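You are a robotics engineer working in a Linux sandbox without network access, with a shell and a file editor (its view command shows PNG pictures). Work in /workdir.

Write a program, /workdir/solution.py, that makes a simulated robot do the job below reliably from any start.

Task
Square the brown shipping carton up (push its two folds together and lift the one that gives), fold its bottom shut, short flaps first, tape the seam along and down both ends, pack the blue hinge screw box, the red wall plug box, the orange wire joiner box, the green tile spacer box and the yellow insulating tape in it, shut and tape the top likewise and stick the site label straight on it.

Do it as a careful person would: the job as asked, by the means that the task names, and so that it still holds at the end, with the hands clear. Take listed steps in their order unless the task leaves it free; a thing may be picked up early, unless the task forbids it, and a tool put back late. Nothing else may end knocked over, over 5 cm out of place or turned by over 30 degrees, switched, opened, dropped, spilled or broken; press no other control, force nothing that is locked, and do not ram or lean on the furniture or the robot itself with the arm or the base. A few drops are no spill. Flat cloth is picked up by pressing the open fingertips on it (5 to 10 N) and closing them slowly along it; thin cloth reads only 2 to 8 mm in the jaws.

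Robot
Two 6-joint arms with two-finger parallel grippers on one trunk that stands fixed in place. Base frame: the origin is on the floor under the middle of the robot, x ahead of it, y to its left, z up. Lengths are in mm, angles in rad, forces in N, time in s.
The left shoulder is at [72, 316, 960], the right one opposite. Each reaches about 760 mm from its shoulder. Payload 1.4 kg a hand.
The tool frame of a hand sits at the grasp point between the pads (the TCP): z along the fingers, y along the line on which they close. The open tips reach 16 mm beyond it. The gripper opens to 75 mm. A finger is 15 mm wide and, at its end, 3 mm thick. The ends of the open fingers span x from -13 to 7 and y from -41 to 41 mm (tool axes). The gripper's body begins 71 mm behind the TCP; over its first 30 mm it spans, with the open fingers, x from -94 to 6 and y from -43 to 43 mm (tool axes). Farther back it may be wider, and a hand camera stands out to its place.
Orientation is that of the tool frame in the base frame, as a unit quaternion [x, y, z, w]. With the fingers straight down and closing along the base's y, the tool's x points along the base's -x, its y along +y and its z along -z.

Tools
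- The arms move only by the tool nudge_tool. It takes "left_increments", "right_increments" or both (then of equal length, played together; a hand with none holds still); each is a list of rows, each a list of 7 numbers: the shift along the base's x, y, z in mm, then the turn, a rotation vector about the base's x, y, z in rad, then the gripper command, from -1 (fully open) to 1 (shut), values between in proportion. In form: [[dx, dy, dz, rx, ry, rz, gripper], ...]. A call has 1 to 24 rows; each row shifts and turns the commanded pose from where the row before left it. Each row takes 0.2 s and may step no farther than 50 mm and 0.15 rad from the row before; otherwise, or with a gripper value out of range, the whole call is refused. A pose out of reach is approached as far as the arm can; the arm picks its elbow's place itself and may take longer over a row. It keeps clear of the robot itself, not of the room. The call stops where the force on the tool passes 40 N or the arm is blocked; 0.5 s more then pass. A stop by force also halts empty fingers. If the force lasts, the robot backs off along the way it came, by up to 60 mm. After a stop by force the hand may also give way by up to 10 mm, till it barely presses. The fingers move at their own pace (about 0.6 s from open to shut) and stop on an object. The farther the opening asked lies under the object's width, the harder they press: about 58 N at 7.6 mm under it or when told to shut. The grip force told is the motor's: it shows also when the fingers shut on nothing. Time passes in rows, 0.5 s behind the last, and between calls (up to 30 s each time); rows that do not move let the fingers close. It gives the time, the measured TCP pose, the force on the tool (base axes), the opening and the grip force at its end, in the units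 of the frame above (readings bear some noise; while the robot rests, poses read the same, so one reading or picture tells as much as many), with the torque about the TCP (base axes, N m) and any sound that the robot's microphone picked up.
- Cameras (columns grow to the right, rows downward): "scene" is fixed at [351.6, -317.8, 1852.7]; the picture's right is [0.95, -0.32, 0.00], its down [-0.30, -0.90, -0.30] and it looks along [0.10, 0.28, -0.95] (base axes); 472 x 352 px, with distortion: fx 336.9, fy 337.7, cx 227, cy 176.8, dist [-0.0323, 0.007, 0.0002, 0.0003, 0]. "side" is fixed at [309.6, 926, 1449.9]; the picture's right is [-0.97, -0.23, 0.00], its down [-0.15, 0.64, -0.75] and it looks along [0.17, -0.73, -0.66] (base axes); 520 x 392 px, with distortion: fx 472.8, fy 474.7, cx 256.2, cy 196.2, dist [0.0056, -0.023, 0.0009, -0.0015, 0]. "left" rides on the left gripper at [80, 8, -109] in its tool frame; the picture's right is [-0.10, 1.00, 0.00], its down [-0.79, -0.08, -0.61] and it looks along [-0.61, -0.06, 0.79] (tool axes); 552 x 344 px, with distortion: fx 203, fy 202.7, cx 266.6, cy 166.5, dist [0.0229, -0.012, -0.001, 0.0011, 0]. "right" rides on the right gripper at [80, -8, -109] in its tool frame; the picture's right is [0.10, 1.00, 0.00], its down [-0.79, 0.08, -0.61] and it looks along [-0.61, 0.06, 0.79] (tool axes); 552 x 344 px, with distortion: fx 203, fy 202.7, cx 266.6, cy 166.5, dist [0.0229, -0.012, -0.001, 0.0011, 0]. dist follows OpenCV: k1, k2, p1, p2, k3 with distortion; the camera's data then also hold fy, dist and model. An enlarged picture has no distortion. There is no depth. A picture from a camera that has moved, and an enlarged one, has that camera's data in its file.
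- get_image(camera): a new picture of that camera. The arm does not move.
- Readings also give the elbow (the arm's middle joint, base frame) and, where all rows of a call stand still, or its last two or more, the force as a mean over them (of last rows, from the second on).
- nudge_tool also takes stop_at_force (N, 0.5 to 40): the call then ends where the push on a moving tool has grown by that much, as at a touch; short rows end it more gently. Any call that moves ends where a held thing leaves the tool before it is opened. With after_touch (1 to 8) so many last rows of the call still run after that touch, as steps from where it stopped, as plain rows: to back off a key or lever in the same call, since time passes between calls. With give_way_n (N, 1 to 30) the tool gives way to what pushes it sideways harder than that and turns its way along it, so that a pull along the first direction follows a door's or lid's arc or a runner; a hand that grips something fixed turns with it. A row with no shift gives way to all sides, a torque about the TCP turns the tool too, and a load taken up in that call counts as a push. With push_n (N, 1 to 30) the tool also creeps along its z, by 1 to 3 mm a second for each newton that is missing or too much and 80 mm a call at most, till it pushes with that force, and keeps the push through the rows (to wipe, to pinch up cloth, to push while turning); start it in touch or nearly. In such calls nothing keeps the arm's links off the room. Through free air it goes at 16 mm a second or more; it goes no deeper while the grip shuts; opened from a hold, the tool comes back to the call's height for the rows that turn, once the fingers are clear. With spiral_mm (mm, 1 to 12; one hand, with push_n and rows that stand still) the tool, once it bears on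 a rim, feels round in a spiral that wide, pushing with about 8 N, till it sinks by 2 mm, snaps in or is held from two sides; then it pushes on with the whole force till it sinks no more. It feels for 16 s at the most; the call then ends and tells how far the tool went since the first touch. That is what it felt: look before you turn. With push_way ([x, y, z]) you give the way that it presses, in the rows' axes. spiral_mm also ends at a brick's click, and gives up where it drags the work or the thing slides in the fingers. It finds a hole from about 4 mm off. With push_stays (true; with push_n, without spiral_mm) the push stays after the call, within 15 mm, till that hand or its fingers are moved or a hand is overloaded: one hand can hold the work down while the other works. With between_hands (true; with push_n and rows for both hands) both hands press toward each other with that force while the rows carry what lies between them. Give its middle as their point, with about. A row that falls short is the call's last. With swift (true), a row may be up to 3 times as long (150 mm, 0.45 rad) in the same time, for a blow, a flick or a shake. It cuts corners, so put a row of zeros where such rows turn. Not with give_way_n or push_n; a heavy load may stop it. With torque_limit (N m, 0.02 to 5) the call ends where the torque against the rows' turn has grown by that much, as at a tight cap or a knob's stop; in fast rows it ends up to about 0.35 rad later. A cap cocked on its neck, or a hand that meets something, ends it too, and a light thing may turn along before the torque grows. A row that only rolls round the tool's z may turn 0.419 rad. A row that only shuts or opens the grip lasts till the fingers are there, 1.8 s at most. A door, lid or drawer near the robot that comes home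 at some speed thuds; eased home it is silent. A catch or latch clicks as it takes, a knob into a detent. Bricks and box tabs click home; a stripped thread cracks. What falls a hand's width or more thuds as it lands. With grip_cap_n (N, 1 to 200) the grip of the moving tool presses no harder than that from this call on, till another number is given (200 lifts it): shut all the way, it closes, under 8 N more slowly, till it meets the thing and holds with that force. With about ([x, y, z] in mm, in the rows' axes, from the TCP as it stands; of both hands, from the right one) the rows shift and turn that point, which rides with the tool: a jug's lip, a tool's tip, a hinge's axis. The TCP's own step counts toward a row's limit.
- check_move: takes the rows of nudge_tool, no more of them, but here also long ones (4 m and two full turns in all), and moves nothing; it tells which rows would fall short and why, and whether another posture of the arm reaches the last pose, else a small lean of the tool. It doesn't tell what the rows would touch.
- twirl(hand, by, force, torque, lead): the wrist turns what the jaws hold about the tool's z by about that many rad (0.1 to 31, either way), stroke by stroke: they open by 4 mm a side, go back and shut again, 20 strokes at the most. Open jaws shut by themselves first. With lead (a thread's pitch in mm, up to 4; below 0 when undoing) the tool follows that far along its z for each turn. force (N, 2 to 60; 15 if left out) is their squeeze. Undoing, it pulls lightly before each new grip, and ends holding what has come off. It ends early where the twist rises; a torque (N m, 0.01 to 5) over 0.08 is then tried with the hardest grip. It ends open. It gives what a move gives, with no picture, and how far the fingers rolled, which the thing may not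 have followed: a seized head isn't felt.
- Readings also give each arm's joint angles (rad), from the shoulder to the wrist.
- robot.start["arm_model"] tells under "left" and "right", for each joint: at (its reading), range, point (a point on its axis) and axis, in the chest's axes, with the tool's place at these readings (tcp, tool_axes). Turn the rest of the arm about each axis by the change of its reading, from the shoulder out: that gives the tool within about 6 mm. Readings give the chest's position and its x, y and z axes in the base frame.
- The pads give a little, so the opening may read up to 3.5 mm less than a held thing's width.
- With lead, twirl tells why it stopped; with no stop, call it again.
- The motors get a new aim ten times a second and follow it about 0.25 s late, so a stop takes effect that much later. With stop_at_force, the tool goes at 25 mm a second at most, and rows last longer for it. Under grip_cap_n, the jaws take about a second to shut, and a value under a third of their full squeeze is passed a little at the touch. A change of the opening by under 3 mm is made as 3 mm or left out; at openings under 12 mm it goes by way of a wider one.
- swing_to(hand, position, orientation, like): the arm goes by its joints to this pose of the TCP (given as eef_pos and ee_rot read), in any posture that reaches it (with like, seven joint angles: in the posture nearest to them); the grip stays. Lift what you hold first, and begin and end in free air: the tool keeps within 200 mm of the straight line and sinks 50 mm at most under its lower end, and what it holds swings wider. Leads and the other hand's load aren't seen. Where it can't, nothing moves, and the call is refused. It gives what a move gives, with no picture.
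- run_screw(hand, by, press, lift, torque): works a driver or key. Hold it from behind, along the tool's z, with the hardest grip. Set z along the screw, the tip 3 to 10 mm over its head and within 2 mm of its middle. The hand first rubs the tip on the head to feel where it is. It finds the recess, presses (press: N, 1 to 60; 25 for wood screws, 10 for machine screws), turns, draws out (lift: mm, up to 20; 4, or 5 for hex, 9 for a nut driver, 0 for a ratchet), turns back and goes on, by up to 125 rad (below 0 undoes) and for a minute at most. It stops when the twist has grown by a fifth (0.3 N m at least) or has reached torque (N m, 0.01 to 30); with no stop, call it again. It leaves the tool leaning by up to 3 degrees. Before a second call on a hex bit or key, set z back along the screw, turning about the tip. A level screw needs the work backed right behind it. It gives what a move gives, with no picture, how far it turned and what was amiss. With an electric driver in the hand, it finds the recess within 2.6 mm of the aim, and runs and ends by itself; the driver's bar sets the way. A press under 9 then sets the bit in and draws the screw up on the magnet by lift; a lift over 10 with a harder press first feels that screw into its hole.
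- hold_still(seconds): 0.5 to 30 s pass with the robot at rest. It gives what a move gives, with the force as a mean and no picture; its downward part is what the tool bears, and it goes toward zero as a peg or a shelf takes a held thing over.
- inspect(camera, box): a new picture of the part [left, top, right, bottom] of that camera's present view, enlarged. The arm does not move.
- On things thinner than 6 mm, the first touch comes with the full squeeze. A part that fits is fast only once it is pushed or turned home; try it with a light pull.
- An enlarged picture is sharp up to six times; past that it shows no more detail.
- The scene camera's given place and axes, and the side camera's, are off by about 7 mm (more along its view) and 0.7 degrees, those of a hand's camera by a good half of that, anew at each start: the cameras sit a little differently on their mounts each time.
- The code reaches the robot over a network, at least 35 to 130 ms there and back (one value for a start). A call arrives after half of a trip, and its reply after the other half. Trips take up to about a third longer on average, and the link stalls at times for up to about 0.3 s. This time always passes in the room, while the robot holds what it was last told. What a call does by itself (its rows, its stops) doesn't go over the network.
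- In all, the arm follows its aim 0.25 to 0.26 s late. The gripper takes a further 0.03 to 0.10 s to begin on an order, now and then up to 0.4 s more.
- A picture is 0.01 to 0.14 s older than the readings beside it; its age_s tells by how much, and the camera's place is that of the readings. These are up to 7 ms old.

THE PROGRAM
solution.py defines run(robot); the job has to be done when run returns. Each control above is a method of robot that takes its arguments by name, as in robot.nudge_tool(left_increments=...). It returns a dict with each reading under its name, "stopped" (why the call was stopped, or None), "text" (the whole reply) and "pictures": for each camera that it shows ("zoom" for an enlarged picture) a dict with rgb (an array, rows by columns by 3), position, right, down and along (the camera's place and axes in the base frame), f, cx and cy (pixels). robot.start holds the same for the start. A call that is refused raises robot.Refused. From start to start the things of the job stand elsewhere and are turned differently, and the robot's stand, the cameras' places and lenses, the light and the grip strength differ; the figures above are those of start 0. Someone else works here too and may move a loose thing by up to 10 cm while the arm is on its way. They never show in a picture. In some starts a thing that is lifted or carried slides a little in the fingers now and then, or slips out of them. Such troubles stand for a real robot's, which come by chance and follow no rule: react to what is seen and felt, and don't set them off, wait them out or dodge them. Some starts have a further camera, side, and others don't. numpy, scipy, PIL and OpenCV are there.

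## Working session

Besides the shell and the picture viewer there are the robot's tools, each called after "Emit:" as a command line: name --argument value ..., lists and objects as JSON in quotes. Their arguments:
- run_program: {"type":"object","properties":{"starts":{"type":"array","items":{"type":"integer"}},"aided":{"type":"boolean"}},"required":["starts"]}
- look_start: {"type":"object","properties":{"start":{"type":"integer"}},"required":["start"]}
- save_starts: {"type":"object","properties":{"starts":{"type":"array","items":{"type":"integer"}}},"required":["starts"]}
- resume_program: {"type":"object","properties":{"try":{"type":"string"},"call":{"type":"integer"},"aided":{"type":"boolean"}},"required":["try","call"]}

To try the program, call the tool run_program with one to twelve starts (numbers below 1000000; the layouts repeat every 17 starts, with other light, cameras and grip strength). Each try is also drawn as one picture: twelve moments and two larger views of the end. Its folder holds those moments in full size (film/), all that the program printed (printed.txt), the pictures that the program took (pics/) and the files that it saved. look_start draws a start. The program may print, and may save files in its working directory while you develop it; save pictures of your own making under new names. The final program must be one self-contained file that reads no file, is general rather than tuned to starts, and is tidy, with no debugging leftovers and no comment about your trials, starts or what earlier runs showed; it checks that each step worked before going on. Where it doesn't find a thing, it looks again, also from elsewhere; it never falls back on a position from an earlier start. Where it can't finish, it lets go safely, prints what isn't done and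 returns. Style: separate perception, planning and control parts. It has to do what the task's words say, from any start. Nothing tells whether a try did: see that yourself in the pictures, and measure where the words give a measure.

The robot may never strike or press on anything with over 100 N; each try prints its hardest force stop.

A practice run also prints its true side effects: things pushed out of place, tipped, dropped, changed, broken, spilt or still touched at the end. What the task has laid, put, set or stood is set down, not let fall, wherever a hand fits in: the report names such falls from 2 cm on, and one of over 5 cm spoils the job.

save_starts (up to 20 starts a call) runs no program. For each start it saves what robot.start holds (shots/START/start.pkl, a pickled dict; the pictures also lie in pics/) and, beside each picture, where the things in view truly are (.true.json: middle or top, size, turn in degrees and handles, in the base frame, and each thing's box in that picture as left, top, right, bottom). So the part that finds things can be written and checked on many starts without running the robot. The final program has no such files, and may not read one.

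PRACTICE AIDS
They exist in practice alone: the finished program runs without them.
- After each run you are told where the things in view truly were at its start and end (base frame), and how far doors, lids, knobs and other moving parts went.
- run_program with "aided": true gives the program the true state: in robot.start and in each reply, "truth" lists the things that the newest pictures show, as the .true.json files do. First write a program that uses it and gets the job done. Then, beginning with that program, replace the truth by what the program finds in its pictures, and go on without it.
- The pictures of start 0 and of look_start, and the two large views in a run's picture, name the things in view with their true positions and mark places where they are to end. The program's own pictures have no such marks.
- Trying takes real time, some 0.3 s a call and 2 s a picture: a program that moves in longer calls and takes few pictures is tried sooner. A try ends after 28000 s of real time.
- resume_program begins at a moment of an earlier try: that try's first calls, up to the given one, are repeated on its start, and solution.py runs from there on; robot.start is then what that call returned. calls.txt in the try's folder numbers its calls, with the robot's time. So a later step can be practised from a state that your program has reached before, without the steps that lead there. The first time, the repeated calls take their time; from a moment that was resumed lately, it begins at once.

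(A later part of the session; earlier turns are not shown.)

```bash
cd /workdir && cat src/p_steps.py
```

```text
# ======================================================================================
# CONTROL: finding the things
# ======================================================================================
UNKNOWN_ROOM = [Box(Pose((500, 0, 780)), (700, 1400, 90)), Box(Pose((810, 0, 900)), (400, 1400, 400))]
WELL_SEEN = 3.5  # misfit in mm up to which a sighting is trusted


def find_flat_carton(views):
    carton, score = fit_carton(views, guess_flat_carton(Chart(views, (170, -450), (750, 400), TABLE_Z + 13)), spread=10)
    require(score > 0.6, 'the flat carton is not to be found')
    return carton


def look_round(w):
    """Surveys the table from above, then from both hands, and calibrates the arms and cameras on what they share."""
    arms, eyes, room = w.arms, w.eyes, w.room
    arms.grip(dict.fromkeys(HANDS, 75))
    for hand in HANDS:
        w.travel(hand, PARKED, UNKNOWN_ROOM)
    survey = eyes.survey()
    marks, pictures, mounts, shots = Marks(survey, find_flat_carton(survey)), {}, {}, {}
    for hand in HANDS:
        pictures[hand] = []
        for q in CALIBRATION_JOINTS:
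            w.travel(hand, vec(*q), UNKNOWN_ROOM)
            pictures[hand].append((eyes.picture(hand), arms.joints(hand)))
        w.travel(hand, PARKED, UNKNOWN_ROOM)
        mounts[hand] = find_mount(hand, [view for view, _ in pictures[hand]])
        shots[hand] = [shot for shot in itertools.starmap(marks.shot, pictures[hand]) if shot]
        require(shots[hand], 'the %s hand camera shows nothing to calibrate on' % hand)
    eyes.scene, arms.model, _ = calibrate(eyes.scene, mounts, shots)
    survey = [view.seen_from(eyes.scene) for view in survey]
    close = {hand: [view.seen_from(arms.model[hand].tool(q) * arms.model[hand].mount) for view, q in pictures[hand]] for hand in HANDS}

    def anywhere(finder, hand, low, high, z=TABLE_Z):
        found = finder(Chart(survey, low, high, z))
        for view in close[hand]:
            if found.misfit > WELL_SEEN:
                found = best_of([found, finder(Chart([view], low, high, z))])
        return found.pose if found.misfit < 3 * WELL_SEEN else None

    room.carton, w.carton_seen_at = find_flat_carton(survey), arms.moves
    room.board = find_board(Chart(survey, (400, -600), (1100, 500), TABLE_Z, step=2.5)).pose
    room.gun = anywhere(find_gun, 'right', (150, -700), (800, -50))
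    room.feeder = anywhere(find_label, 'right', (150, -750), (750, -200), LABEL_Z)
    sightings = {goods: anywhere(functools.partial(find_goods, goods=goods), 'left', (150, 0), (850, 650)) for goods in GOODS}
    room.goods = {goods: pose for goods, pose in sightings.items() if pose}


def things_found(w):
    return w.room.carton and w.room.gun and w.room.feeder


# ======================================================================================
# CONTROL: squaring the carton up and turning it
# ======================================================================================
def slide_flat_carton(w):
    arms, carton = w.arms, w.carton()
    target = flat_site(w.room, w.arms.model)
    arms.grip(dict.fromkeys(HANDS, 0))
    for hand in HANDS:
        w.travel(hand, on_flat_carton(carton, hand, 25))
    w.expect(target)
    arms.move({hand: on_flat_carton(carton, hand, 0, -7 * Z) for hand in HANDS}, step=10)
    drag = {hand: target.ground.R.T @ unit(on_flat_carton(target, hand, 0).p - on_flat_carton(carton, hand, 0).p) for hand in HANDS}
    arms.move({hand: on_flat_carton(target, hand, 0, 3 * drag[hand] - 7 * Z) for hand in HANDS}, step=10)
    arms.move({hand: [on_flat_carton(target, hand, 0, -3 * Z), on_flat_carton(target, hand, 30)] for hand in HANDS}, step=12)
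    w.suppose(target)


def flat_carton_placed(w):
    return w.carton().shear != FLAT or flat_site(w.room, w.arms.model) == w.room.carton


def pin_lower_layer(w, carton):
    """Slips the left fingertips in between the two layers of flaps and presses the lower one on the table."""
    arms, ground = w.arms, carton.ground.inv()
    for rise in (5.0, 6.5, 3.8, 8.0):
        arms.go('left', [wedge(carton, -148, 12), wedge(carton, -148, 0, -2.5 * Z)], step=5)
        table = (ground * arms.tip('left'))[2]
        entry = wedge(carton, -148, table + rise)
        arms.go('left', entry)
        arms.settle('left', entry, 0.7)
        arms.shift('left', 26 * carton.ground.R[:, 0], step=4)
        x = (ground * arms.tip('left'))[0]
        arms.go('left', wedge(carton, x, table + CARD, vec(1, 0, -8)), step=5)
        x, _, z = ground * arms.tip('left')
        if x > -131 and 0 < z - table < 7:
            return
        arms.go('left', [wedge(carton, x, z + 1), wedge(carton, -150, z + 1)], step=10)
    raise Trouble('the fingertips do not get in between the layers of the flat carton')


def square_up(w):
    """Holds the lower layer, pushes the right fold toward the left one and lifts it, well past square, so that it stays."""
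    arms, carton = w.arms, w.carton()
    start = carton.shear - FLAT
    arms.grip(dict.fromkeys(HANDS, 0))
    w.expect(*(carton.but(shear=shear) for shear in (0, -25, -50)))
    if start < 10:
        w.travel('right', at_right_fold(carton, -220, 35))
        w.travel('left', wedge(carton, -150, 25))
        arms.go('right', at_right_fold(carton, -220, 13, -6 * Z), step=6)
        pin_lower_layer(w, carton)
        arms.go('right', [at_right_fold(carton, y, z) for y, z in ((-220, 40), (-301, 40), (-301, 10))])
        arms.go('right', [at_right_fold(carton, -300, 0, -Z), at_right_fold(carton, -290, 1, 3 * Y)], step=5)
    else:
        w.travel('left', wedge(carton, -118, 22))
        arms.go('left', wedge(carton, -118, CARD, vec(1, 0, -8)), step=6)
        w.travel('right', raising_wall(carton, start).moved(-25 * Y))
    angles = [angle for angle in (8, 15, 25, 40, 55, 70, 90, 105, 120, 130, 140) if angle > start]
    arms.go('right', [raising_wall(carton, angle, vec(0, 2, 1) if angle < 100 else Y) for angle in angles], step=12)
    arms.wait(4)
    arms.go('right', [raising_wall(carton, angle) for angle in (125, 110, 90, 75)], step=15)
    arms.move({'right': raising_wall(carton, 75).moved(vec(0, -40, 30)), 'left': [wedge(carton, -122, 14), wedge(carton, -150, 45)]})
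    w.suppose(carton.but(shear=0))


def squared(w):
    return not w.carton().lying or abs(w.carton().shear) < 15


def stand_up(w):
    """Lifts the lying carton by its topmost flap, so that it comes to stand with its open end up."""
    arms, carton = w.arms, w.carton()
    K, standing = carton.pose, carton.but(x=SITE[0], y=SITE[1], yaw=0, lying=False)
    arms.grip({'left': 44})
    w.travel('left', before_top_flap(K))
    w.expect(standing)
    arms.go('left', astride_top_flap(K), step=15)
    arms.grip({'left': 18}, cap=25)
    arms.opening['left'] = 0
    arms.go('left', [on_top_flap(K, 25)] * 4, step=5)
    require(1 < arms.width('left') < 12, 'the topmost flap is not between the fingers')
    arms.go('left', tipping_up(carton), step=14, turn=4.5)
    w.suppose(standing)
    arms.grip({'left': 30})
    arms.go('left', arms.goal['left'].backed(60).turned(rot(Y, -8), arms.goal['left'].p))


def standing(w):
    return not w.carton().lying


def carry_by_short_flaps(w, carton, target):
    arms, away = w.arms, vec(-15, 0, 48)
    arms.grip(dict.fromkeys(HANDS, 40))
    for hand in HANDS:
        w.travel(hand, on_standing_flap(carton, hand).moved(away))
    arms.move({hand: on_standing_flap(carton, hand) for hand in HANDS}, step=15)
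    arms.grip(dict.fromkeys(HANDS, 0), cap=25, rows=4)
    require(min(map(arms.width, HANDS)) > 0.8, 'a short flap is not between the fingers')
    arms.move({hand: [on_standing_flap(at, hand).moved(up * Z) for at, up in ((carton, 8), (target, 8), (target, 0))] for hand in HANDS},
              step=8, turn=3.5)
    arms.grip(dict.fromkeys(HANDS, 30))
    arms.move({hand: on_standing_flap(target, hand).moved(away) for hand in HANDS})


def take_by_end_walls(w, K, x, z, press):
    w.arms.grip(dict.fromkeys(HANDS, 0))
    for hand in HANDS:
        w.travel(hand, on_end_wall(K, hand, x, z, gap=30))
    w.arms.move({hand: [on_end_wall(K, hand, x, z, gap=3), on_end_wall(K, hand, x, z, press=press)] for hand in HANDS}, step=11)


def pliable(carton):
    """Whether the carton is an open tube, which can still be set square."""
    return carton.lower == UP and max(carton.upper) < 15


def put_on_site(w):
    """Moves the standing carton to where both hands reach all of it, and sets it square."""
    carton = w.carton()
    target = carton.but(x=SITE[0], y=SITE[1], yaw=0, shear=0 if pliable(carton) else carton.shear)
    w.expect(target)
    if pliable(carton):
        carry_by_short_flaps(w, carton, target)
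    else:
        K, z = target.pose, 38 if carton.lower == FOLDED else 15
        take_by_end_walls(w, carton.pose, 0, z, 6)
        w.arms.move({hand: [on_end_wall(K, hand, 0, z, press=6), on_end_wall(K, hand, 0, z, gap=30)] for hand in HANDS}, step=8)
    w.suppose(target)


def on_site(w):
    carton = w.carton()
    far, askew = (15, 4) if max(carton.upper) < 15 else (25, 6)
    return norm(SITE - carton[:2]) < far and abs(carton.yaw) < askew and (abs(carton.shear) < 3 or not pliable(carton))


PLACING = Step('setting the carton in place', put_on_site, on_site)


def swing_over(w):
    """Lifts the carton by two points near one side, so that it swings over, and lays it down with its open end near."""
    carton = w.carton()
    K, x, z = carton.pose, -58, -11
    lying = Carton(min(485, w.room.board.p[0] - 120) if w.room.board else 485, SITE[1], 0, True, -carton.shear, UP, FOLDED)
    take_by_end_walls(w, K, x, z, 5)
    w.expect(lying)
    start, end = K * vec(x, 0, z), vec(lying.x + z, lying.y, TABLE_Z + FLANK - x)
    top = TABLE_Z + math.hypot(FLANK - x, carton.depth + z) + 12
    way = (((start[0] + 10, start[1], (start[2] + top) / 2, carton.yaw), 0.6), ((start[0] + 40, start[1], top, carton.yaw), 0.6),
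           ((end[0] - 25, end[1], top, 0), 0.6), ((*end, 0), -0.5))
    for place, lift in way:
        w.arms.move({hand: on_end_wall(level_pose(*place), hand, 0, 0, press=5, lift=lift) for hand in HANDS}, step=10)
    w.arms.move({hand: on_end_wall(level_pose(*end, 0), hand, 0, 0, gap=35) for hand in HANDS}, step=12)
    w.suppose(lying)


def swung_over(w):
    return w.carton().lower == FOLDED


# ======================================================================================
# CONTROL: folding the flaps
# ======================================================================================
SHORT_FLAP_REST, LONG_FLAP_REST = 58, 52  # where the flaps spring back to


def fold_short_flap(w, hand):
    """Folds a short flap past level, so that it springs back only part of the way."""
    arms, carton, other = w.arms, w.carton(), OTHER[hand]
    K, flap = carton.pose, END_FLAP[hand]
    start = max(0, carton.upper[flap])
    arms.grip(dict.fromkeys(HANDS, 0))
    w.travel(hand, on_short_flap(K, hand, start, 25))
    w.travel(other, stopping(K, other, 25))
    w.expect(carton.with_flaps({flap: SHORT_FLAP_REST}), carton.with_flaps({flap: 30}))
    way = [folding_short_flap(K, hand, angle) for angle in (start, 6, 13, 25, 35, 45, 58, 70, 85, 100, 112) if angle >= start]
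    arms.move({h: [poses[h] for poses in way] for h in HANDS}, step=10)
    arms.move({hand: [on_short_flap(K, hand, angle, gap) for angle, gap in ((100, 8), (85, 8), (70, 10), (55, 25))],
               other: stopping(K, other, 25)}, step=20)
    w.suppose(w.guesses[0])


def short_flap_folded(w, hand):
    return w.carton().upper[END_FLAP[hand]] > 48


def fold_long_flaps(w):
    """The right hand keeps the short flaps down while the left one folds the far flap on to them; then the near flap."""
    arms, carton = w.arms, w.carton()
    K, shut = carton.pose, carton.but(upper=(LONG_FLAP_REST, LONG_FLAP_REST, 84, 84))
    start = max(0, carton.upper[FAR])
    if start < 40:
        arms.grip({'left': 34, 'right': 0})
        w.travel('right', bridging(K, 55))
        w.travel('left', on_far_flap_end(K, start).backed(55))
        w.expect(shut, shut.with_flaps({NEAR: 0}), shut.with_flaps({NEAR: 0, FAR: 25}))
        arms.move({'right': bridging(K, 2, 6), 'left': on_far_flap_end(K, start)}, step=14)
        arms.grip({'left': 0}, cap=25, rows=5)
        require(arms.width('left') > 0.8, 'the far flap is not between the fingers')
        arms.go('left', [on_far_flap_end(K, angle, True) for angle in (3, 10, 18, 26, 34, 38) if angle > start], step=12, turn=4.5)
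        arms.go('right', [bridging(K, 50).moved(-10 * Y), bridging(K, 60).moved(-110 * Y)])
        arms.go('left', [on_far_flap_end(K, angle, True) for angle in (48, 58, 66)], step=12, turn=4.5)
        w.suppose(shut.with_flaps({NEAR: carton.upper[NEAR], FAR: 66}))
        w.travel('right', on_far_flap(K, 66, 25))
        arms.go('right', on_far_flap(K, 66, press=6), step=8)
        arms.opening['left'] = 16
        arms.go('left', [on_far_flap_end(K, 66)] * 3, loose=True)
        arms.go('left', on_far_flap_end(K, 66).backed(65), step=15, loose=True)
    else:
        arms.grip({'right': 0})
        w.travel('right', on_far_flap(K, start, 25))
        w.expect(shut)
        arms.go('right', on_far_flap(K, start, press=3), step=8)
    arms.go('right', [on_far_flap(K, 78, press=6), on_far_flap(K, 90, press=14)], step=10)
    w.suppose(shut.with_flaps({NEAR: carton.upper[NEAR], FAR: 90}))
    start = max(0, carton.upper[NEAR])
    arms.grip({'left': 0})
    w.travel('left', on_near_flap(K, start, 22))
    arms.go('left', on_near_flap(K, start), step=8)
    arms.go('left', [on_near_flap(K, angle, press=5 + angle / 20) for angle in np.linspace(start, 90, 13)[1:]], step=15)
    arms.move({'left': [on_near_flap(K, 90), on_near_flap(K, 70, 8), on_near_flap(K, 50, 25)],
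               'right': [on_far_flap(K, 90), on_far_flap(K, 70, 8), on_far_flap(K, 50, 25)]}, step=15)
    w.suppose(shut)


def long_flaps_folded(w):
    return min(w.carton().upper[:2]) > 40


# ======================================================================================
# CONTROL: taping
# ======================================================================================
def note_gun_held(w):
    """Measures how the gun sits in the hand now."""
    held = w.eyes.held_gun()
    w.arms.load['right'], w.room.gun = Load(held, placed(GUN_BALLS, held), held * GUN_MASS_CENTRE, GUN_WEIGHT), None
    return held


def sight_gun(w):
    """Hovers over the gun and looks at it, till it is where it was expected."""
    w.arms.grip({'right': 75})
    for _ in range(4):
        if not w.room.gun:
            w.stand_back(PARKED)
            found = find_gun(Chart(w.eyes.survey(), (150, -700), (800, 250), TABLE_Z))
            require(found.misfit < 3 * WELL_SEEN, 'the tape gun is not to be found')
            w.room.gun = found.pose
        aimed = w.room.gun
        w.travel('right', gun_grip(aimed).moved(120 * Z))
        found = find_gun(w.eyes.chart('right', aimed * vec(60, 0, 0), 260))
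        w.room.gun = found.pose if found.misfit < 2 * WELL_SEEN else None
        if w.room.gun and norm(w.room.gun.p - aimed.p) < 20 and w.room.gun.angle_to(aimed) < 10:
            return w.room.gun
    raise Trouble('the tape gun is not to be made out from the hand')


def grip_gun(w, gun, force):
    arms, grip = w.arms, gun_grip(gun)
    arms.grip({'right': opening_for_gun(w.room, gun)})
    arms.go('right', grip.moved(38 * Z), step=20)
    arms.settle('right', grip.moved(38 * Z))
    arms.shift('right', -38 * Z, step=10)
    require(arms.read('right').p[2] < grip.p[2] + 10, "the fingers do not get down round the tape gun's handle")
    arms.settle('right', grip, 2.0)
    arms.grip({'right': 0}, cap=force, rows=4)
    require(16 < arms.width('right') < 27, "the tape gun's handle is not between the fingers")


def take_gun(w):
    """Takes the gun lightly by the end of its handle and lifts it till it hangs; then grips it hard."""
    gun = sight_gun(w)
    w.gun_home = w.gun_home or gun_place(w.room, gun)
    grip_gun(w, gun, 9)
    w.arms.go('right', hoisting_gun(gun), step=12, turn=3.5)
    w.arms.grip({'right': 0}, cap=200, rows=3)
    note_gun_held(w)


def gun_in_hand(w):
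    return w.arms.load['right'] is not None and 16 < w.arms.width('right') < 27


def roll(w, K, *stations, step=12.0, **slant):
    """Takes the gun's roller through stations (y, z, lean, force)."""
    w.arms.go('right', [rolling(K, w.arms.load['right'].pose, *station, **slant) for station in stations], step=step)


def rest_gun(w):
    w.travel('right', Pose((470, -400, 1110), heading(2)))


def tape_right_half(w, shift):
    """The left hand presses the flaps shut while the gun runs along the seam to the right and down that end."""
    arms, carton, held = w.arms, w.carton(), note_gun_held(w)
    K, shut, down = carton.pose.moved(shift), carton.but(upper=FOLDED), -6.5 * Z
    arms.grip({'left': PALM_OPENING})
    w.travel('left', palm(K, 38, 85, -45, 85))
    w.expect(shut)
    arms.go('left', [palm(K, 38, 85, -45, height, -press * Z) for height, press in ((50, 3), (25, 7), (0, 15))], step=12)
    w.suppose(shut)
    w.travel('right', rolling(K, held, 28, TOP + 35, 50))
    roll(w, K, (28, TOP + 12, 50, down))
    roll(w, K, (-110, TOP + 12, 55, down))
    roll(w, K, (-110, TOP + 20, 58), (-END - 20, TOP + 12, 62), (-END - 18, TOP - 20, 65))
    roll(w, K, (-END - 12, TOP - 20, 65, 6 * Y))
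    roll(w, K, (-END - 12, TOP - 55, 65, 6 * Y), step=8)
    roll(w, K, (-END - 16, TOP - 55, 65), (-END - 70, TOP - 40, 45), (-END - 90, TOP + 70, 30), step=25)
    arms.go('left', [palm(K, 38, 85, -45, 0, -4 * Z), palm(K, 38, 85, -45, 60)], step=20)
    rest_gun(w)


def tape_left_half(w, shift):
    """The left hand anchors the carton while the gun runs up the left end and on along the seam."""
    arms, K, held, down = w.arms, w.carton().pose.moved(shift), note_gun_held(w), -7 * Z
    require(w.room.carton.upper == FOLDED, 'the tape does not hold the flaps down')
    arms.grip({'left': PALM_OPENING})
    w.travel('left', palm(K, -66, 0, -25, 30))
    arms.go('left', palm(K, -66, 0, -25, 0, -20 * Z), step=15)
    skew = left_end_skew(w.space('right', []), K, held)
    w.travel('right', rolling(K, held, END + 35, TOP - 46, 3, azimuth=5, skew=skew))
    arms.go('left', palm(K, -66, 0, -25, 0, vec(0, 3.5, -20)))
    roll(w, K, (END + 12, TOP - 48, 3, -6.5 * Y), azimuth=5, skew=skew)
    roll(w, K, (END + 12, TOP - 16, 3, -6.5 * Y), step=8, azimuth=5, skew=skew)
    roll(w, K, (END + 20, TOP - 16, 8), (END + 18, TOP + 22, 18), azimuth=8, skew=skew)
    roll(w, K, (112, TOP + 22, 25), azimuth=8)
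    roll(w, K, (112, TOP + 12, 25, down), azimuth=8)
    roll(w, K, (15, TOP + 12, 25, down), azimuth=8)
    roll(w, K, (15, TOP + 45, 25), (-190, TOP + 60, 25), step=25)
    arms.go('left', [palm(K, -66, 0, -25, 0, -3 * Z), palm(K, -66, 0, -25, 40)], step=20)
    rest_gun(w)


def put_gun_back(w):
    """Stands the gun on its toe, loosens the grip and lets it swing back till it lies; if it lies already, draws it home."""
    arms, home = w.arms, w.gun_home
    if arms.load['right']:
        held = note_gun_held(w)
        w.travel('right', lowering_gun(home, held, 68, 60))
        arms.load['right'], w.room.gun = None, home
        arms.go('right', lowering_gun(home, held, 68), step=10)
        arms.grip({'right': 0}, cap=9, rows=3)
        arms.go('right', [lowering_gun(home, held, angle, borne=1.8 if angle else 0) for angle in (60, 52, 44, 36, 28, 20, 12, 5, 0)],
                step=14, turn=5)
    else:
        gun, w.room.gun = w.room.gun, home
        grip_gun(w, gun, 200)
        arms.go('right', [gun_grip(at).moved(up * Z).pushing(2 * Z, at.p) for at, up in ((gun, 4), (home, 4), (home, 0))], step=8, turn=2.5)
    arms.grip({'right': opening_for_gun(w.room, home)})
    arms.shift('right', 90 * Z)


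def gun_put_back(w):
    return not w.arms.load['right'] and norm(sight_gun(w) * HUB - w.gun_home * HUB) < 30 and w.room.gun.angle_to(w.gun_home) < 12


def tape_shut(w):
    """Takes the gun, runs it over each half of the seam that lacks tape, and puts it back."""
    shift = wobble(w.attempt, 5)
    w.carry_out(PLACING)
    w.carry_out(Step('taking the tape gun', take_gun, gun_in_hand))
    try:
        for hand in w.untaped:
            (tape_left_half if hand == 'left' else tape_right_half)(w, shift)
    except Trouble:
        w.recover()
        raise
    finally:
        w.carry_out(Step('putting the tape gun back', put_gun_back, gun_put_back))


def taped(w):
    """Whether all of the seam and both ends show tape; notes the halves that do not."""
    carton = w.carton()

    def shown(hand):
        K, (seam, leg) = carton.pose, tape_cells(carton.pose, hand)
        return all(shows_tape(w.see(hand, np.vstack([cells + x * K.R[:, 0] for x in (-42, 0, 42)]), normal), K, cells)
                   for cells, normal in ((seam, Z), (leg, SIDE[hand] * K.R[:, 1])))

    w.untaped = [hand for hand in ('right', 'left') if carton.upper != FOLDED or not shown(hand)]
    return not w.untaped


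# ======================================================================================
# CONTROL: packing
# ======================================================================================
def note_goods(w, chart, misfit=WELL_SEEN):
    """Notes those of the things yet to be packed that the chart shows on the table, and gives them."""
    sightings = {goods: find_goods(chart, goods) for goods in GOODS if goods not in w.room.packed}
    seen = {goods: found.pose for goods, found in sightings.items() if found.misfit < misfit and not w.room.carton.covers(found.pose.p)}
    w.room.goods.update(seen)
    return seen


def search_goods(w, goods):
    """Looks for a thing with the scene camera, then from the left hand over its side of the table; True if it is found."""
    w.room.goods.pop(goods, None)
    w.stand_back(PARKED)
    area = (150, -350), (850, 680), TABLE_Z
    views = itertools.chain([w.eyes.survey()], ([w.look('left', lattice(160, 160) + (x, y, TABLE_Z + 45), enlarged=False)]
                                                for x, y in ((400, 400), (420, 240), (600, 420), (600, 220), (280, 420))))
    return any(goods in note_goods(w, Chart(pictures, *area), 2 * WELL_SEEN) for pictures in views)


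def approach_goods(w, goods):
    """Brings the open hand over a thing and looks at it from there, till it is where it was expected; gives the plan."""
    w.arms.grip({'left': 75})
    for _ in range(4):
        require(goods in w.room.goods or search_goods(w, goods), 'the %s is not to be found' % goods.name)
        aimed, plan = w.room.goods[goods], plan_packing(w.arms.model['left'], w.room, goods)
        w.travel('left', plan.pick.backed(HOVER))
        pose, misfit = find_goods(w.eyes.chart('left', aimed.p, 220), goods)
        if pose and norm(pose.p - aimed.p) < 10 and (goods.round or abs(wrap(pose.yaw - aimed.yaw, 180)) < 10):
            return plan._replace(pick=plan.pick.moved((pose.p - aimed.p) * (misfit < WELL_SEEN)))
        if misfit < 2 * WELL_SEEN:
            w.room.goods[goods] = pose
        else:
            del w.room.goods[goods]
    raise Trouble('the %s is not to be made out from the hand' % goods.name)


def pick_up(w, goods, plan):
    arms, (_, width, height) = w.arms, goods.size
    arms.go('left', plan.pick.backed(35), step=15)
    arms.go_on('left', [plan.pick], step=12)
    require(norm(arms.read('left').p - plan.pick.p) < 10, 'the fingers do not get round the %s' % goods.name)
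    arms.grip({'left': 0}, cap=14, rows=5)
    require(height - 6 < arms.width('left') < width + 7, 'the %s is not between the fingers' % goods.name)
    held = plan.grip.inv()
    arms.load['left'] = Load(held, placed(goods_balls(goods), held), held.p, 1.0, goods)
    del w.room.goods[goods]
    arms.go('left', [plan.pick.moved(8 * Z), plan.pick.backed(50).moved(8 * Z)], step=15)


def set_down(w, goods, places):
    arms, room = w.arms, w.room
    opened = Space(arms.model['left'], hand_balls(goods.size[1] + SPARE), room.boxes())
    pose, _, place = setting_down(opened, goods, arms.load['left'].pose.inv(), places)
    inside = room.carton.covers(place.p)
    way = w.space('left').way_up(pose.moved(2 * Z), 190 if inside else 70)
    w.travel('left', way[-1])
    arms.go('left', way[:4:-1], step=16)
    arms.go_on('left', way[4::-1], step=12)
    if arms.read('left').p[2] > pose.p[2] + 15:
        arms.go('left', way[3:], step=20)
        raise Trouble('the %s does not go down into its place' % goods.name)
    arms.load['left'] = None
    if inside:
        room.packed[goods] = room.carton.pose.inv() * place
    else:
        room.goods[goods] = place
    arms.grip({'left': arms.width('left') + SPARE + 2}, rows=2)
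    arms.go('left', way[1:], step=20, loose=True)


def pack(w, goods):
    carton = w.carton()
    if w.arms.load['left']:
        return set_down(w, goods, [(carton.pose * slot).moved(wobble(w.attempt, 6)) for slot in slots(goods)])
    plan = approach_goods(w, goods)
    pick_up(w, goods, plan)
    set_down(w, goods, plan.places)


def packed(w, goods):
    """Whether the thing shows inside the carton or, having been left there, nowhere else."""
    room = w.room
    if w.arms.load['left'] or goods in room.goods:
        return False
    carton, left_at = w.carton(), room.packed.pop(goods, None)
    spots = left_at * (corners((30, 20, 0)) + goods.size[2] / 2 * Z) if left_at else corners((110, 170, 0))
    if shows_goods(w.see('left', carton.pose * spots), carton, goods) or left_at and not search_goods(w, goods):
        room.packed[goods] = left_at or slots(goods)[0]
    return goods in room.packed


# ======================================================================================
# CONTROL: the label
# ======================================================================================
def sight_label(w):
    """Looks at the label on its feeder from the hand; if it is not there, at that whole side of the table."""
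    for _ in range(3):
        aimed = w.room.feeder
        view = w.look('right', aimed * lattice(170, 130), enlarged=False)
        found = find_label(Chart([view], aimed.p[:2] - 200, aimed.p[:2] + 200, LABEL_Z, step=1.0))
        if found.misfit < WELL_SEEN:
            w.room.feeder = found.pose
            return found.pose
        w.stand_back(PARKED)
        found = find_label(Chart(w.eyes.survey(), (150, -750), (750, -200), LABEL_Z))
        w.room.feeder = found.pose if found.misfit < 2 * WELL_SEEN else aimed
    raise Trouble('the label is not on its feeder')


def stick_label(w):
    """Peels the label off by its free end, lays it on the carton and presses it on."""
    arms, place = w.arms, label_place(w.carton().pose)
    feeder = sight_label(w)
    pitch, azimuth = label_approach(w.space('right', w.room.boxes(without=('feeder', 'carton'))), feeder, place)
    arms.grip({'left': 0, 'right': 30})
    before = on_label_end(feeder, LABEL_GRIP, 0, azimuth, pitch, 35)
    w.travel('right', before)
    arms.settle('right', before)
    arms.shift('right', 35 * before.R[:, 2], step=10)
    arms.grip({'right': 0}, cap=20, rows=4)
    arms.go('right', on_label_end(feeder, LABEL_GRIP, 110, azimuth, pitch), step=8)
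    arms.load['right'] = Load(Pose(), vec(0, 0, 50, 65)[None], TIP, 0.0)
    over = on_label_end(place, LABEL_GRIP + 15, 90, azimuth, pitch)
    w.travel('right', over)
    arms.settle('right', over)
    offset = arms.goal['right'].p - over.p
    arms.load['right'] = None
    arms.go('right', [on_label_end(place, LABEL_GRIP + x, z, azimuth, pitch).moved(offset) for x, z in ((15, 55), (7, 38), (2, 20), (0, 9))], step=8)

    def dab(*spots):
        arms.go('left', [on_label(place, x, y, z, press) for x, y in spots for z, press in ((20, 0), (2, 6), (2, 6), (20, 0))], step=15)

    w.travel('left', on_label(place, 45, 0, 40))
    dab((45, 0), (25, 0))
    arms.go('left', [on_label(place, 5, 0, 20), on_label(place, 5, 0, 2, 10)], step=15)
    arms.grip({'right': 14}, rows=3)
    arms.go('right', [on_label_end(place, x, z, azimuth, pitch) for x, z in ((-55, 14), (-100, 14), (-120, 40))], step=6, loose=True)
    arms.go('left', on_label(place, 5, 0, 20))
    dab((-12, 0), (-30, 0), (-48, 0))
    arms.go('left', on_label(place, -48, 0, 60))


def labelled(w):
    carton = w.carton()
    top = carton.pose * (lattice(2 * FLANK, 2 * END) + TOP * Z)
    found = find_label(Chart([w.see('left', top)], top.min(0)[:2] - 10, top.max(0)[:2] + 10, top[0, 2], step=1.0))
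    if found.misfit > 2 * WELL_SEEN:
        return False
    require(abs(wrap(found.pose.yaw - label_place(carton.pose).yaw, 180)) < 10, 'the label is stuck on askew')
    return True
```

```bash
cd /workdir && cat src/m_arms.py src/n_work.py src/q_run.py
```

```text
# ======================================================================================
# CONTROL: moving the arms
# ======================================================================================
# What a hand carries: the thing's pose, balls round it and its centre of mass, all in the tool frame, and its weight.
Load = collections.namedtuple('Load', 'pose balls centre weight goods', defaults=[None])


class Arms:
    """Turns paths of true tool poses into calls of nudge_tool, and the robot's readings into true poses."""

    def __init__(self, robot):
        self.robot, self.reply, self.moves = robot, robot.start, 0
        self.model = {hand: Arm(hand) for hand in HANDS}
        self.load = dict.fromkeys(HANDS)
        self.sent = {hand: self.reported(hand) for hand in HANDS}  # the aim that the robot has
        self.goal = {hand: self.read(hand) for hand in HANDS}      # the true pose that this aim is meant to give
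        self.opening = {hand: self.width(hand) for hand in HANDS}

    def reported(self, hand):
        return Pose(self.reply[hand + '_eef_pos'], Rotation.from_quat(self.reply[hand + '_ee_rot']).as_matrix())

    def joints(self, hand):
        return np.delete(np.array(self.reply[hand + '_joint angles'], float), 2)

    def read(self, hand):
        return self.model[hand].tool(self.joints(hand))

    def tip(self, hand):
        return self.read(hand) * TIP

    def width(self, hand):
        return self.reply[hand + '_grip_width']

    def outline(self, hand):
        fingers = hand_balls(round(self.width(hand)))
        return np.vstack([fingers, self.load[hand].balls]) if self.load[hand] else fingers

    def balls(self, hand):
        return self.model[hand].balls(self.joints(hand), self.outline(hand))

    def aim_for(self, hand, pose):
        load = self.load[hand]
        return self.model[hand].command(pose.pushing(load.weight * Z, pose * load.centre) if load else pose)

    def play(self, aims, loose=False, **options):
        """Sends one aim per row for each hand. With `loose`, the fingers may lose touch with what is between them."""
        first, count = 0, max(len(path) for path in aims.values())
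        while first < count:
            last, rows = min(first + 24, count), {}
            for hand, path in aims.items():
                rows[hand + '_increments'] = []
                for aim in path[first:last]:
                    shift, turn = aim.p - self.sent[hand].p, log_rot(aim.R @ self.sent[hand].R.T)
                    grip = 1 - 2 * self.opening[hand] / 75
                    rows[hand + '_increments'].append([round(float(v), 5) for v in (*shift, *turn, max(-1, grip))])
                    self.sent[hand] = aim
            self.reply = self.robot.nudge_tool(**rows, **options)
            self.moves += 1
            why = self.reply['stopped'] or ('out of reach' if 'hand out of reach' in self.reply['text'] else None)
            if why:
                for hand in aims:
                    if self.reply['stopped'] or hand + ' hand out of reach' in self.reply['text']:
                        self.sent[hand] = self.reported(hand)
                row = re.search(r'in row (\d+)', self.reply['text'])
                if not (loose and row and 'left the tool' in why):
                    self.goal.update({hand: self.read(hand) for hand in aims})
                    raise Trouble('the move was stopped: ' + why)
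                rest = {hand: path[min(first + int(row.group(1)), count - 1):] for hand, path in aims.items()}
                return self.play(self.in_rows(rest, 30, 7), loose, **options)
            first = last

    def in_rows(self, aims, step, turn):
        """Straight lines through the aims, cut into rows; the hands reach their aims together."""
        rows, at = {hand: [] for hand in aims}, {hand: self.sent[hand] for hand in aims}
        for leg in range(max(len(path) for path in aims.values())):
            to = {hand: path[min(leg, len(path) - 1)] for hand, path in aims.items()}
            n = max(1, math.ceil(max(max(norm(to[h].p - at[h].p) / step, at[h].angle_to(to[h]) / turn) for h in aims)))
            for hand in aims:
                rows[hand] += [at[hand].blend(to[hand], (i + 1) / n) for i in range(n)]
            at = to
        return rows

    def move(self, goals, step=30.0, turn=7.0, **options):
        """Takes each hand in `goals` to its pose, or through its list of poses, by `step` mm and `turn` degrees a row."""
        goals = {hand: path if isinstance(path, list) else [path] for hand, path in goals.items()}
        self.goal.update({hand: path[-1] for hand, path in goals.items()})
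        aims = {hand: [self.aim_for(hand, pose) for pose in path] for hand, path in goals.items()}
        self.play(self.in_rows(aims, step, turn), **options)

    def go(self, hand, goal, **options):
        self.move({hand: goal}, **options)

    def shift(self, hand, by, **options):
        self.go(hand, self.goal[hand].moved(by), **options)

    def settle(self, hand, pose, within=1.0):
        """Takes up what the joints' friction leaves between the hand and a pose in free air that it has been sent to."""
        for _ in range(3):
            miss = pose.p - self.read(hand).p
            if norm(miss) > within:
                require(norm(self.goal[hand].p + miss - pose.p) < 20, 'something is in the way of the %s hand' % hand)
                self.shift(hand, miss)

    def go_on(self, hand, path, **options):
        """Goes on through the poses, aiming off by as much as the hand has trailed its goal so far."""
        miss = self.goal[hand].p - self.read(hand).p
        self.go(hand, [pose.moved(np.clip(miss, -7, 7)) for pose in path], **options)

    def wait(self, seconds):
        self.reply = self.robot.hold_still(seconds=seconds)

    def grip(self, openings, cap=None, rows=1):
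        """Opens or shuts the fingers to these openings in mm; `cap` limits their squeeze from now on."""
        if cap or any(self.opening[hand] != opening for hand, opening in openings.items()):
            self.opening.update(openings)
            self.play({hand: [self.sent[hand]] * rows for hand in openings}, loose=True, **({'grip_cap_n': cap} if cap else {}))


# ======================================================================================
# CONTROL: what all steps share
# ======================================================================================
Step = collections.namedtuple('Step', 'name act done')


class Work:
    """The robot at its table: its arms, its eyes, and what it knows of the things."""

    def __init__(self, robot):
        self.arms, self.room = Arms(robot), Room()
        self.eyes = Eyes(robot, self.arms)
        self.guesses, self.carton_seen_at = [], None
        self.gun_home, self.untaped, self.attempt = None, (), 0

    def space(self, hand, boxes=None):
        boxes = self.room.boxes() if boxes is None else boxes
        return Space(self.arms.model[hand], self.arms.outline(hand), boxes, self.arms.balls(OTHER[hand]))

    def travel(self, hand, goal, boxes=None):
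        """Takes a hand to a pose, or its arm to joint angles, round all that is in the way."""
        start, end = self.arms.joints(hand), self.arms.model[hand].joints(goal) if isinstance(goal, Pose) else goal
        require(joint_margin(end) > -0.05, 'the %s hand does not reach there' % hand)
        if np.abs(end - start).max() > 0.03 or isinstance(goal, Pose):
            self.arms.go(hand, self.space(hand, boxes).poses(start, end), step=48, turn=8.4)

    def look(self, hand, points, normal=Z, enlarged=True):
        """Takes a hand to where it sees points on a face well, and gives a picture of them."""
        self.travel(hand, self.space(hand).viewpoint(self.eyes.lenses[hand], points + 3 * normal, normal, self.arms.moves))
        return self.eyes.picture(hand, np.vstack([points + 15, points - 15]) if enlarged else None)

    def see(self, hand, points, normal=Z):
        """An enlarged picture of points on a face: by the scene camera if it has them in plain sight, else by the hand."""
        eye = self.eyes.scene.p
        if unit(eye - points[0]) @ normal > 0.6 and in_sight(eye, points + 3 * normal, self.room.boxes(), self.eyes.hidden()).all():
            return self.eyes.picture('scene', np.vstack([points + 15, points - 15]))
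        return self.look(hand, points, normal)

    def stand_back(self, posture=READY):
        """Takes the hands out of the work, the higher one first; the hand with the tape gun has its own place."""
        for hand in sorted(HANDS, key=lambda hand: -self.arms.read(hand).p[2]):
            if hand == 'left' or not self.arms.load[hand]:
                self.travel(hand, posture)

    def expect(self, *cartons):
        """Notes the states that the carton may be in next; the first is the one aimed at."""
        self.guesses = list(dict.fromkeys((*cartons, self.room.carton)))

    def suppose(self, carton):
        """Plans from now on round the carton in that state."""
        self.room.carton = carton

    def carton(self, stand_back=True):
        """The carton as it is now; looked at anew if the arms have moved since."""
        if self.carton_seen_at != self.arms.moves:
            if stand_back:
                self.stand_back()
            self.room.carton = self.eyes.carton(self.guesses or [self.room.carton])
            self.guesses, self.carton_seen_at = [], self.arms.moves
        return self.room.carton

    def recover(self):
        """Forgets what has slipped from the fingers, lets go of what is not carried, and stands back."""
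        arms = self.arms
        arms.wait(0.5)
        arms.load = {hand: load if arms.width(hand) > 10 else None for hand, load in arms.load.items()}
        arms.grip({hand: min(75, arms.width(hand) + 15) for hand in HANDS if not arms.load[hand] and arms.width(hand) > 1})
        self.stand_back()

    def carry_out(self, step, tries=4):
        """Does a step unless it is done, checks it, and tries again where it did not work."""
        complaint = None
        for attempt in range(tries + 1):
            try:
                if complaint:
                    self.recover()
                if step.done(self):
                    return
                if attempt < tries:
                    complaint, self.attempt = None, attempt
                    step.act(self)
            except Trouble as trouble:
                complaint = str(trouble)
        raise Trouble(complaint or '%s did not work' % step.name)


# ======================================================================================
# CONTROL: the job
# ======================================================================================
def for_one(name, act, done, which):
    return Step(name, lambda w: act(w, which), lambda w: done(w, which))


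def closing(end):
    """The steps that fold and tape one end of the carton."""
    return [PLACING, for_one("folding the %s's left flap" % end, fold_short_flap, short_flap_folded, 'left'),
            PLACING, for_one("folding the %s's right flap" % end, fold_short_flap, short_flap_folded, 'right'),
            PLACING, Step("folding the %s's long flaps" % end, fold_long_flaps, long_flaps_folded),
            Step('taping the %s' % end, tape_shut, taped)]


STEPS = [Step('finding the things', look_round, things_found),
         Step('sliding the flat carton within reach', slide_flat_carton, flat_carton_placed),
         Step('squaring the carton up', square_up, squared),
         Step('standing it bottom up', stand_up, standing),
         *closing('bottom'),
         Step('laying it down', swing_over, swung_over),
         Step('standing it upright', stand_up, standing),
         PLACING,
         *(for_one('packing the ' + goods.name, pack, packed, goods) for goods in GOODS),
         *closing('top'),
         Step('sticking the label on', stick_label, labelled)]


def let_go(w):
    """Sets down what the hands still hold and takes them out of the work."""
    def set_goods_down():
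        if w.arms.load['left']:
            set_down(w, w.arms.load['left'].goods, clearing(w.room, w.arms.load['left'].goods))

    def set_gun_down():
        if w.arms.load['right']:
            put_gun_back(w)

    for act in (w.recover, set_goods_down, set_gun_down, w.stand_back):
        try:
            act()
        except Trouble as trouble:
            print('While letting go: %s.' % trouble)


def run(robot):
    w = Work(robot)
    for index, step in enumerate(STEPS):
        try:
            w.carry_out(step)
        except Trouble as trouble:
            print('Gave up at %s: %s.' % (step.name, trouble))
            print('Not done: %s.' % '; '.join(dict.fromkeys(step.name for step in STEPS[index:])))
            break
    let_go(w)
```

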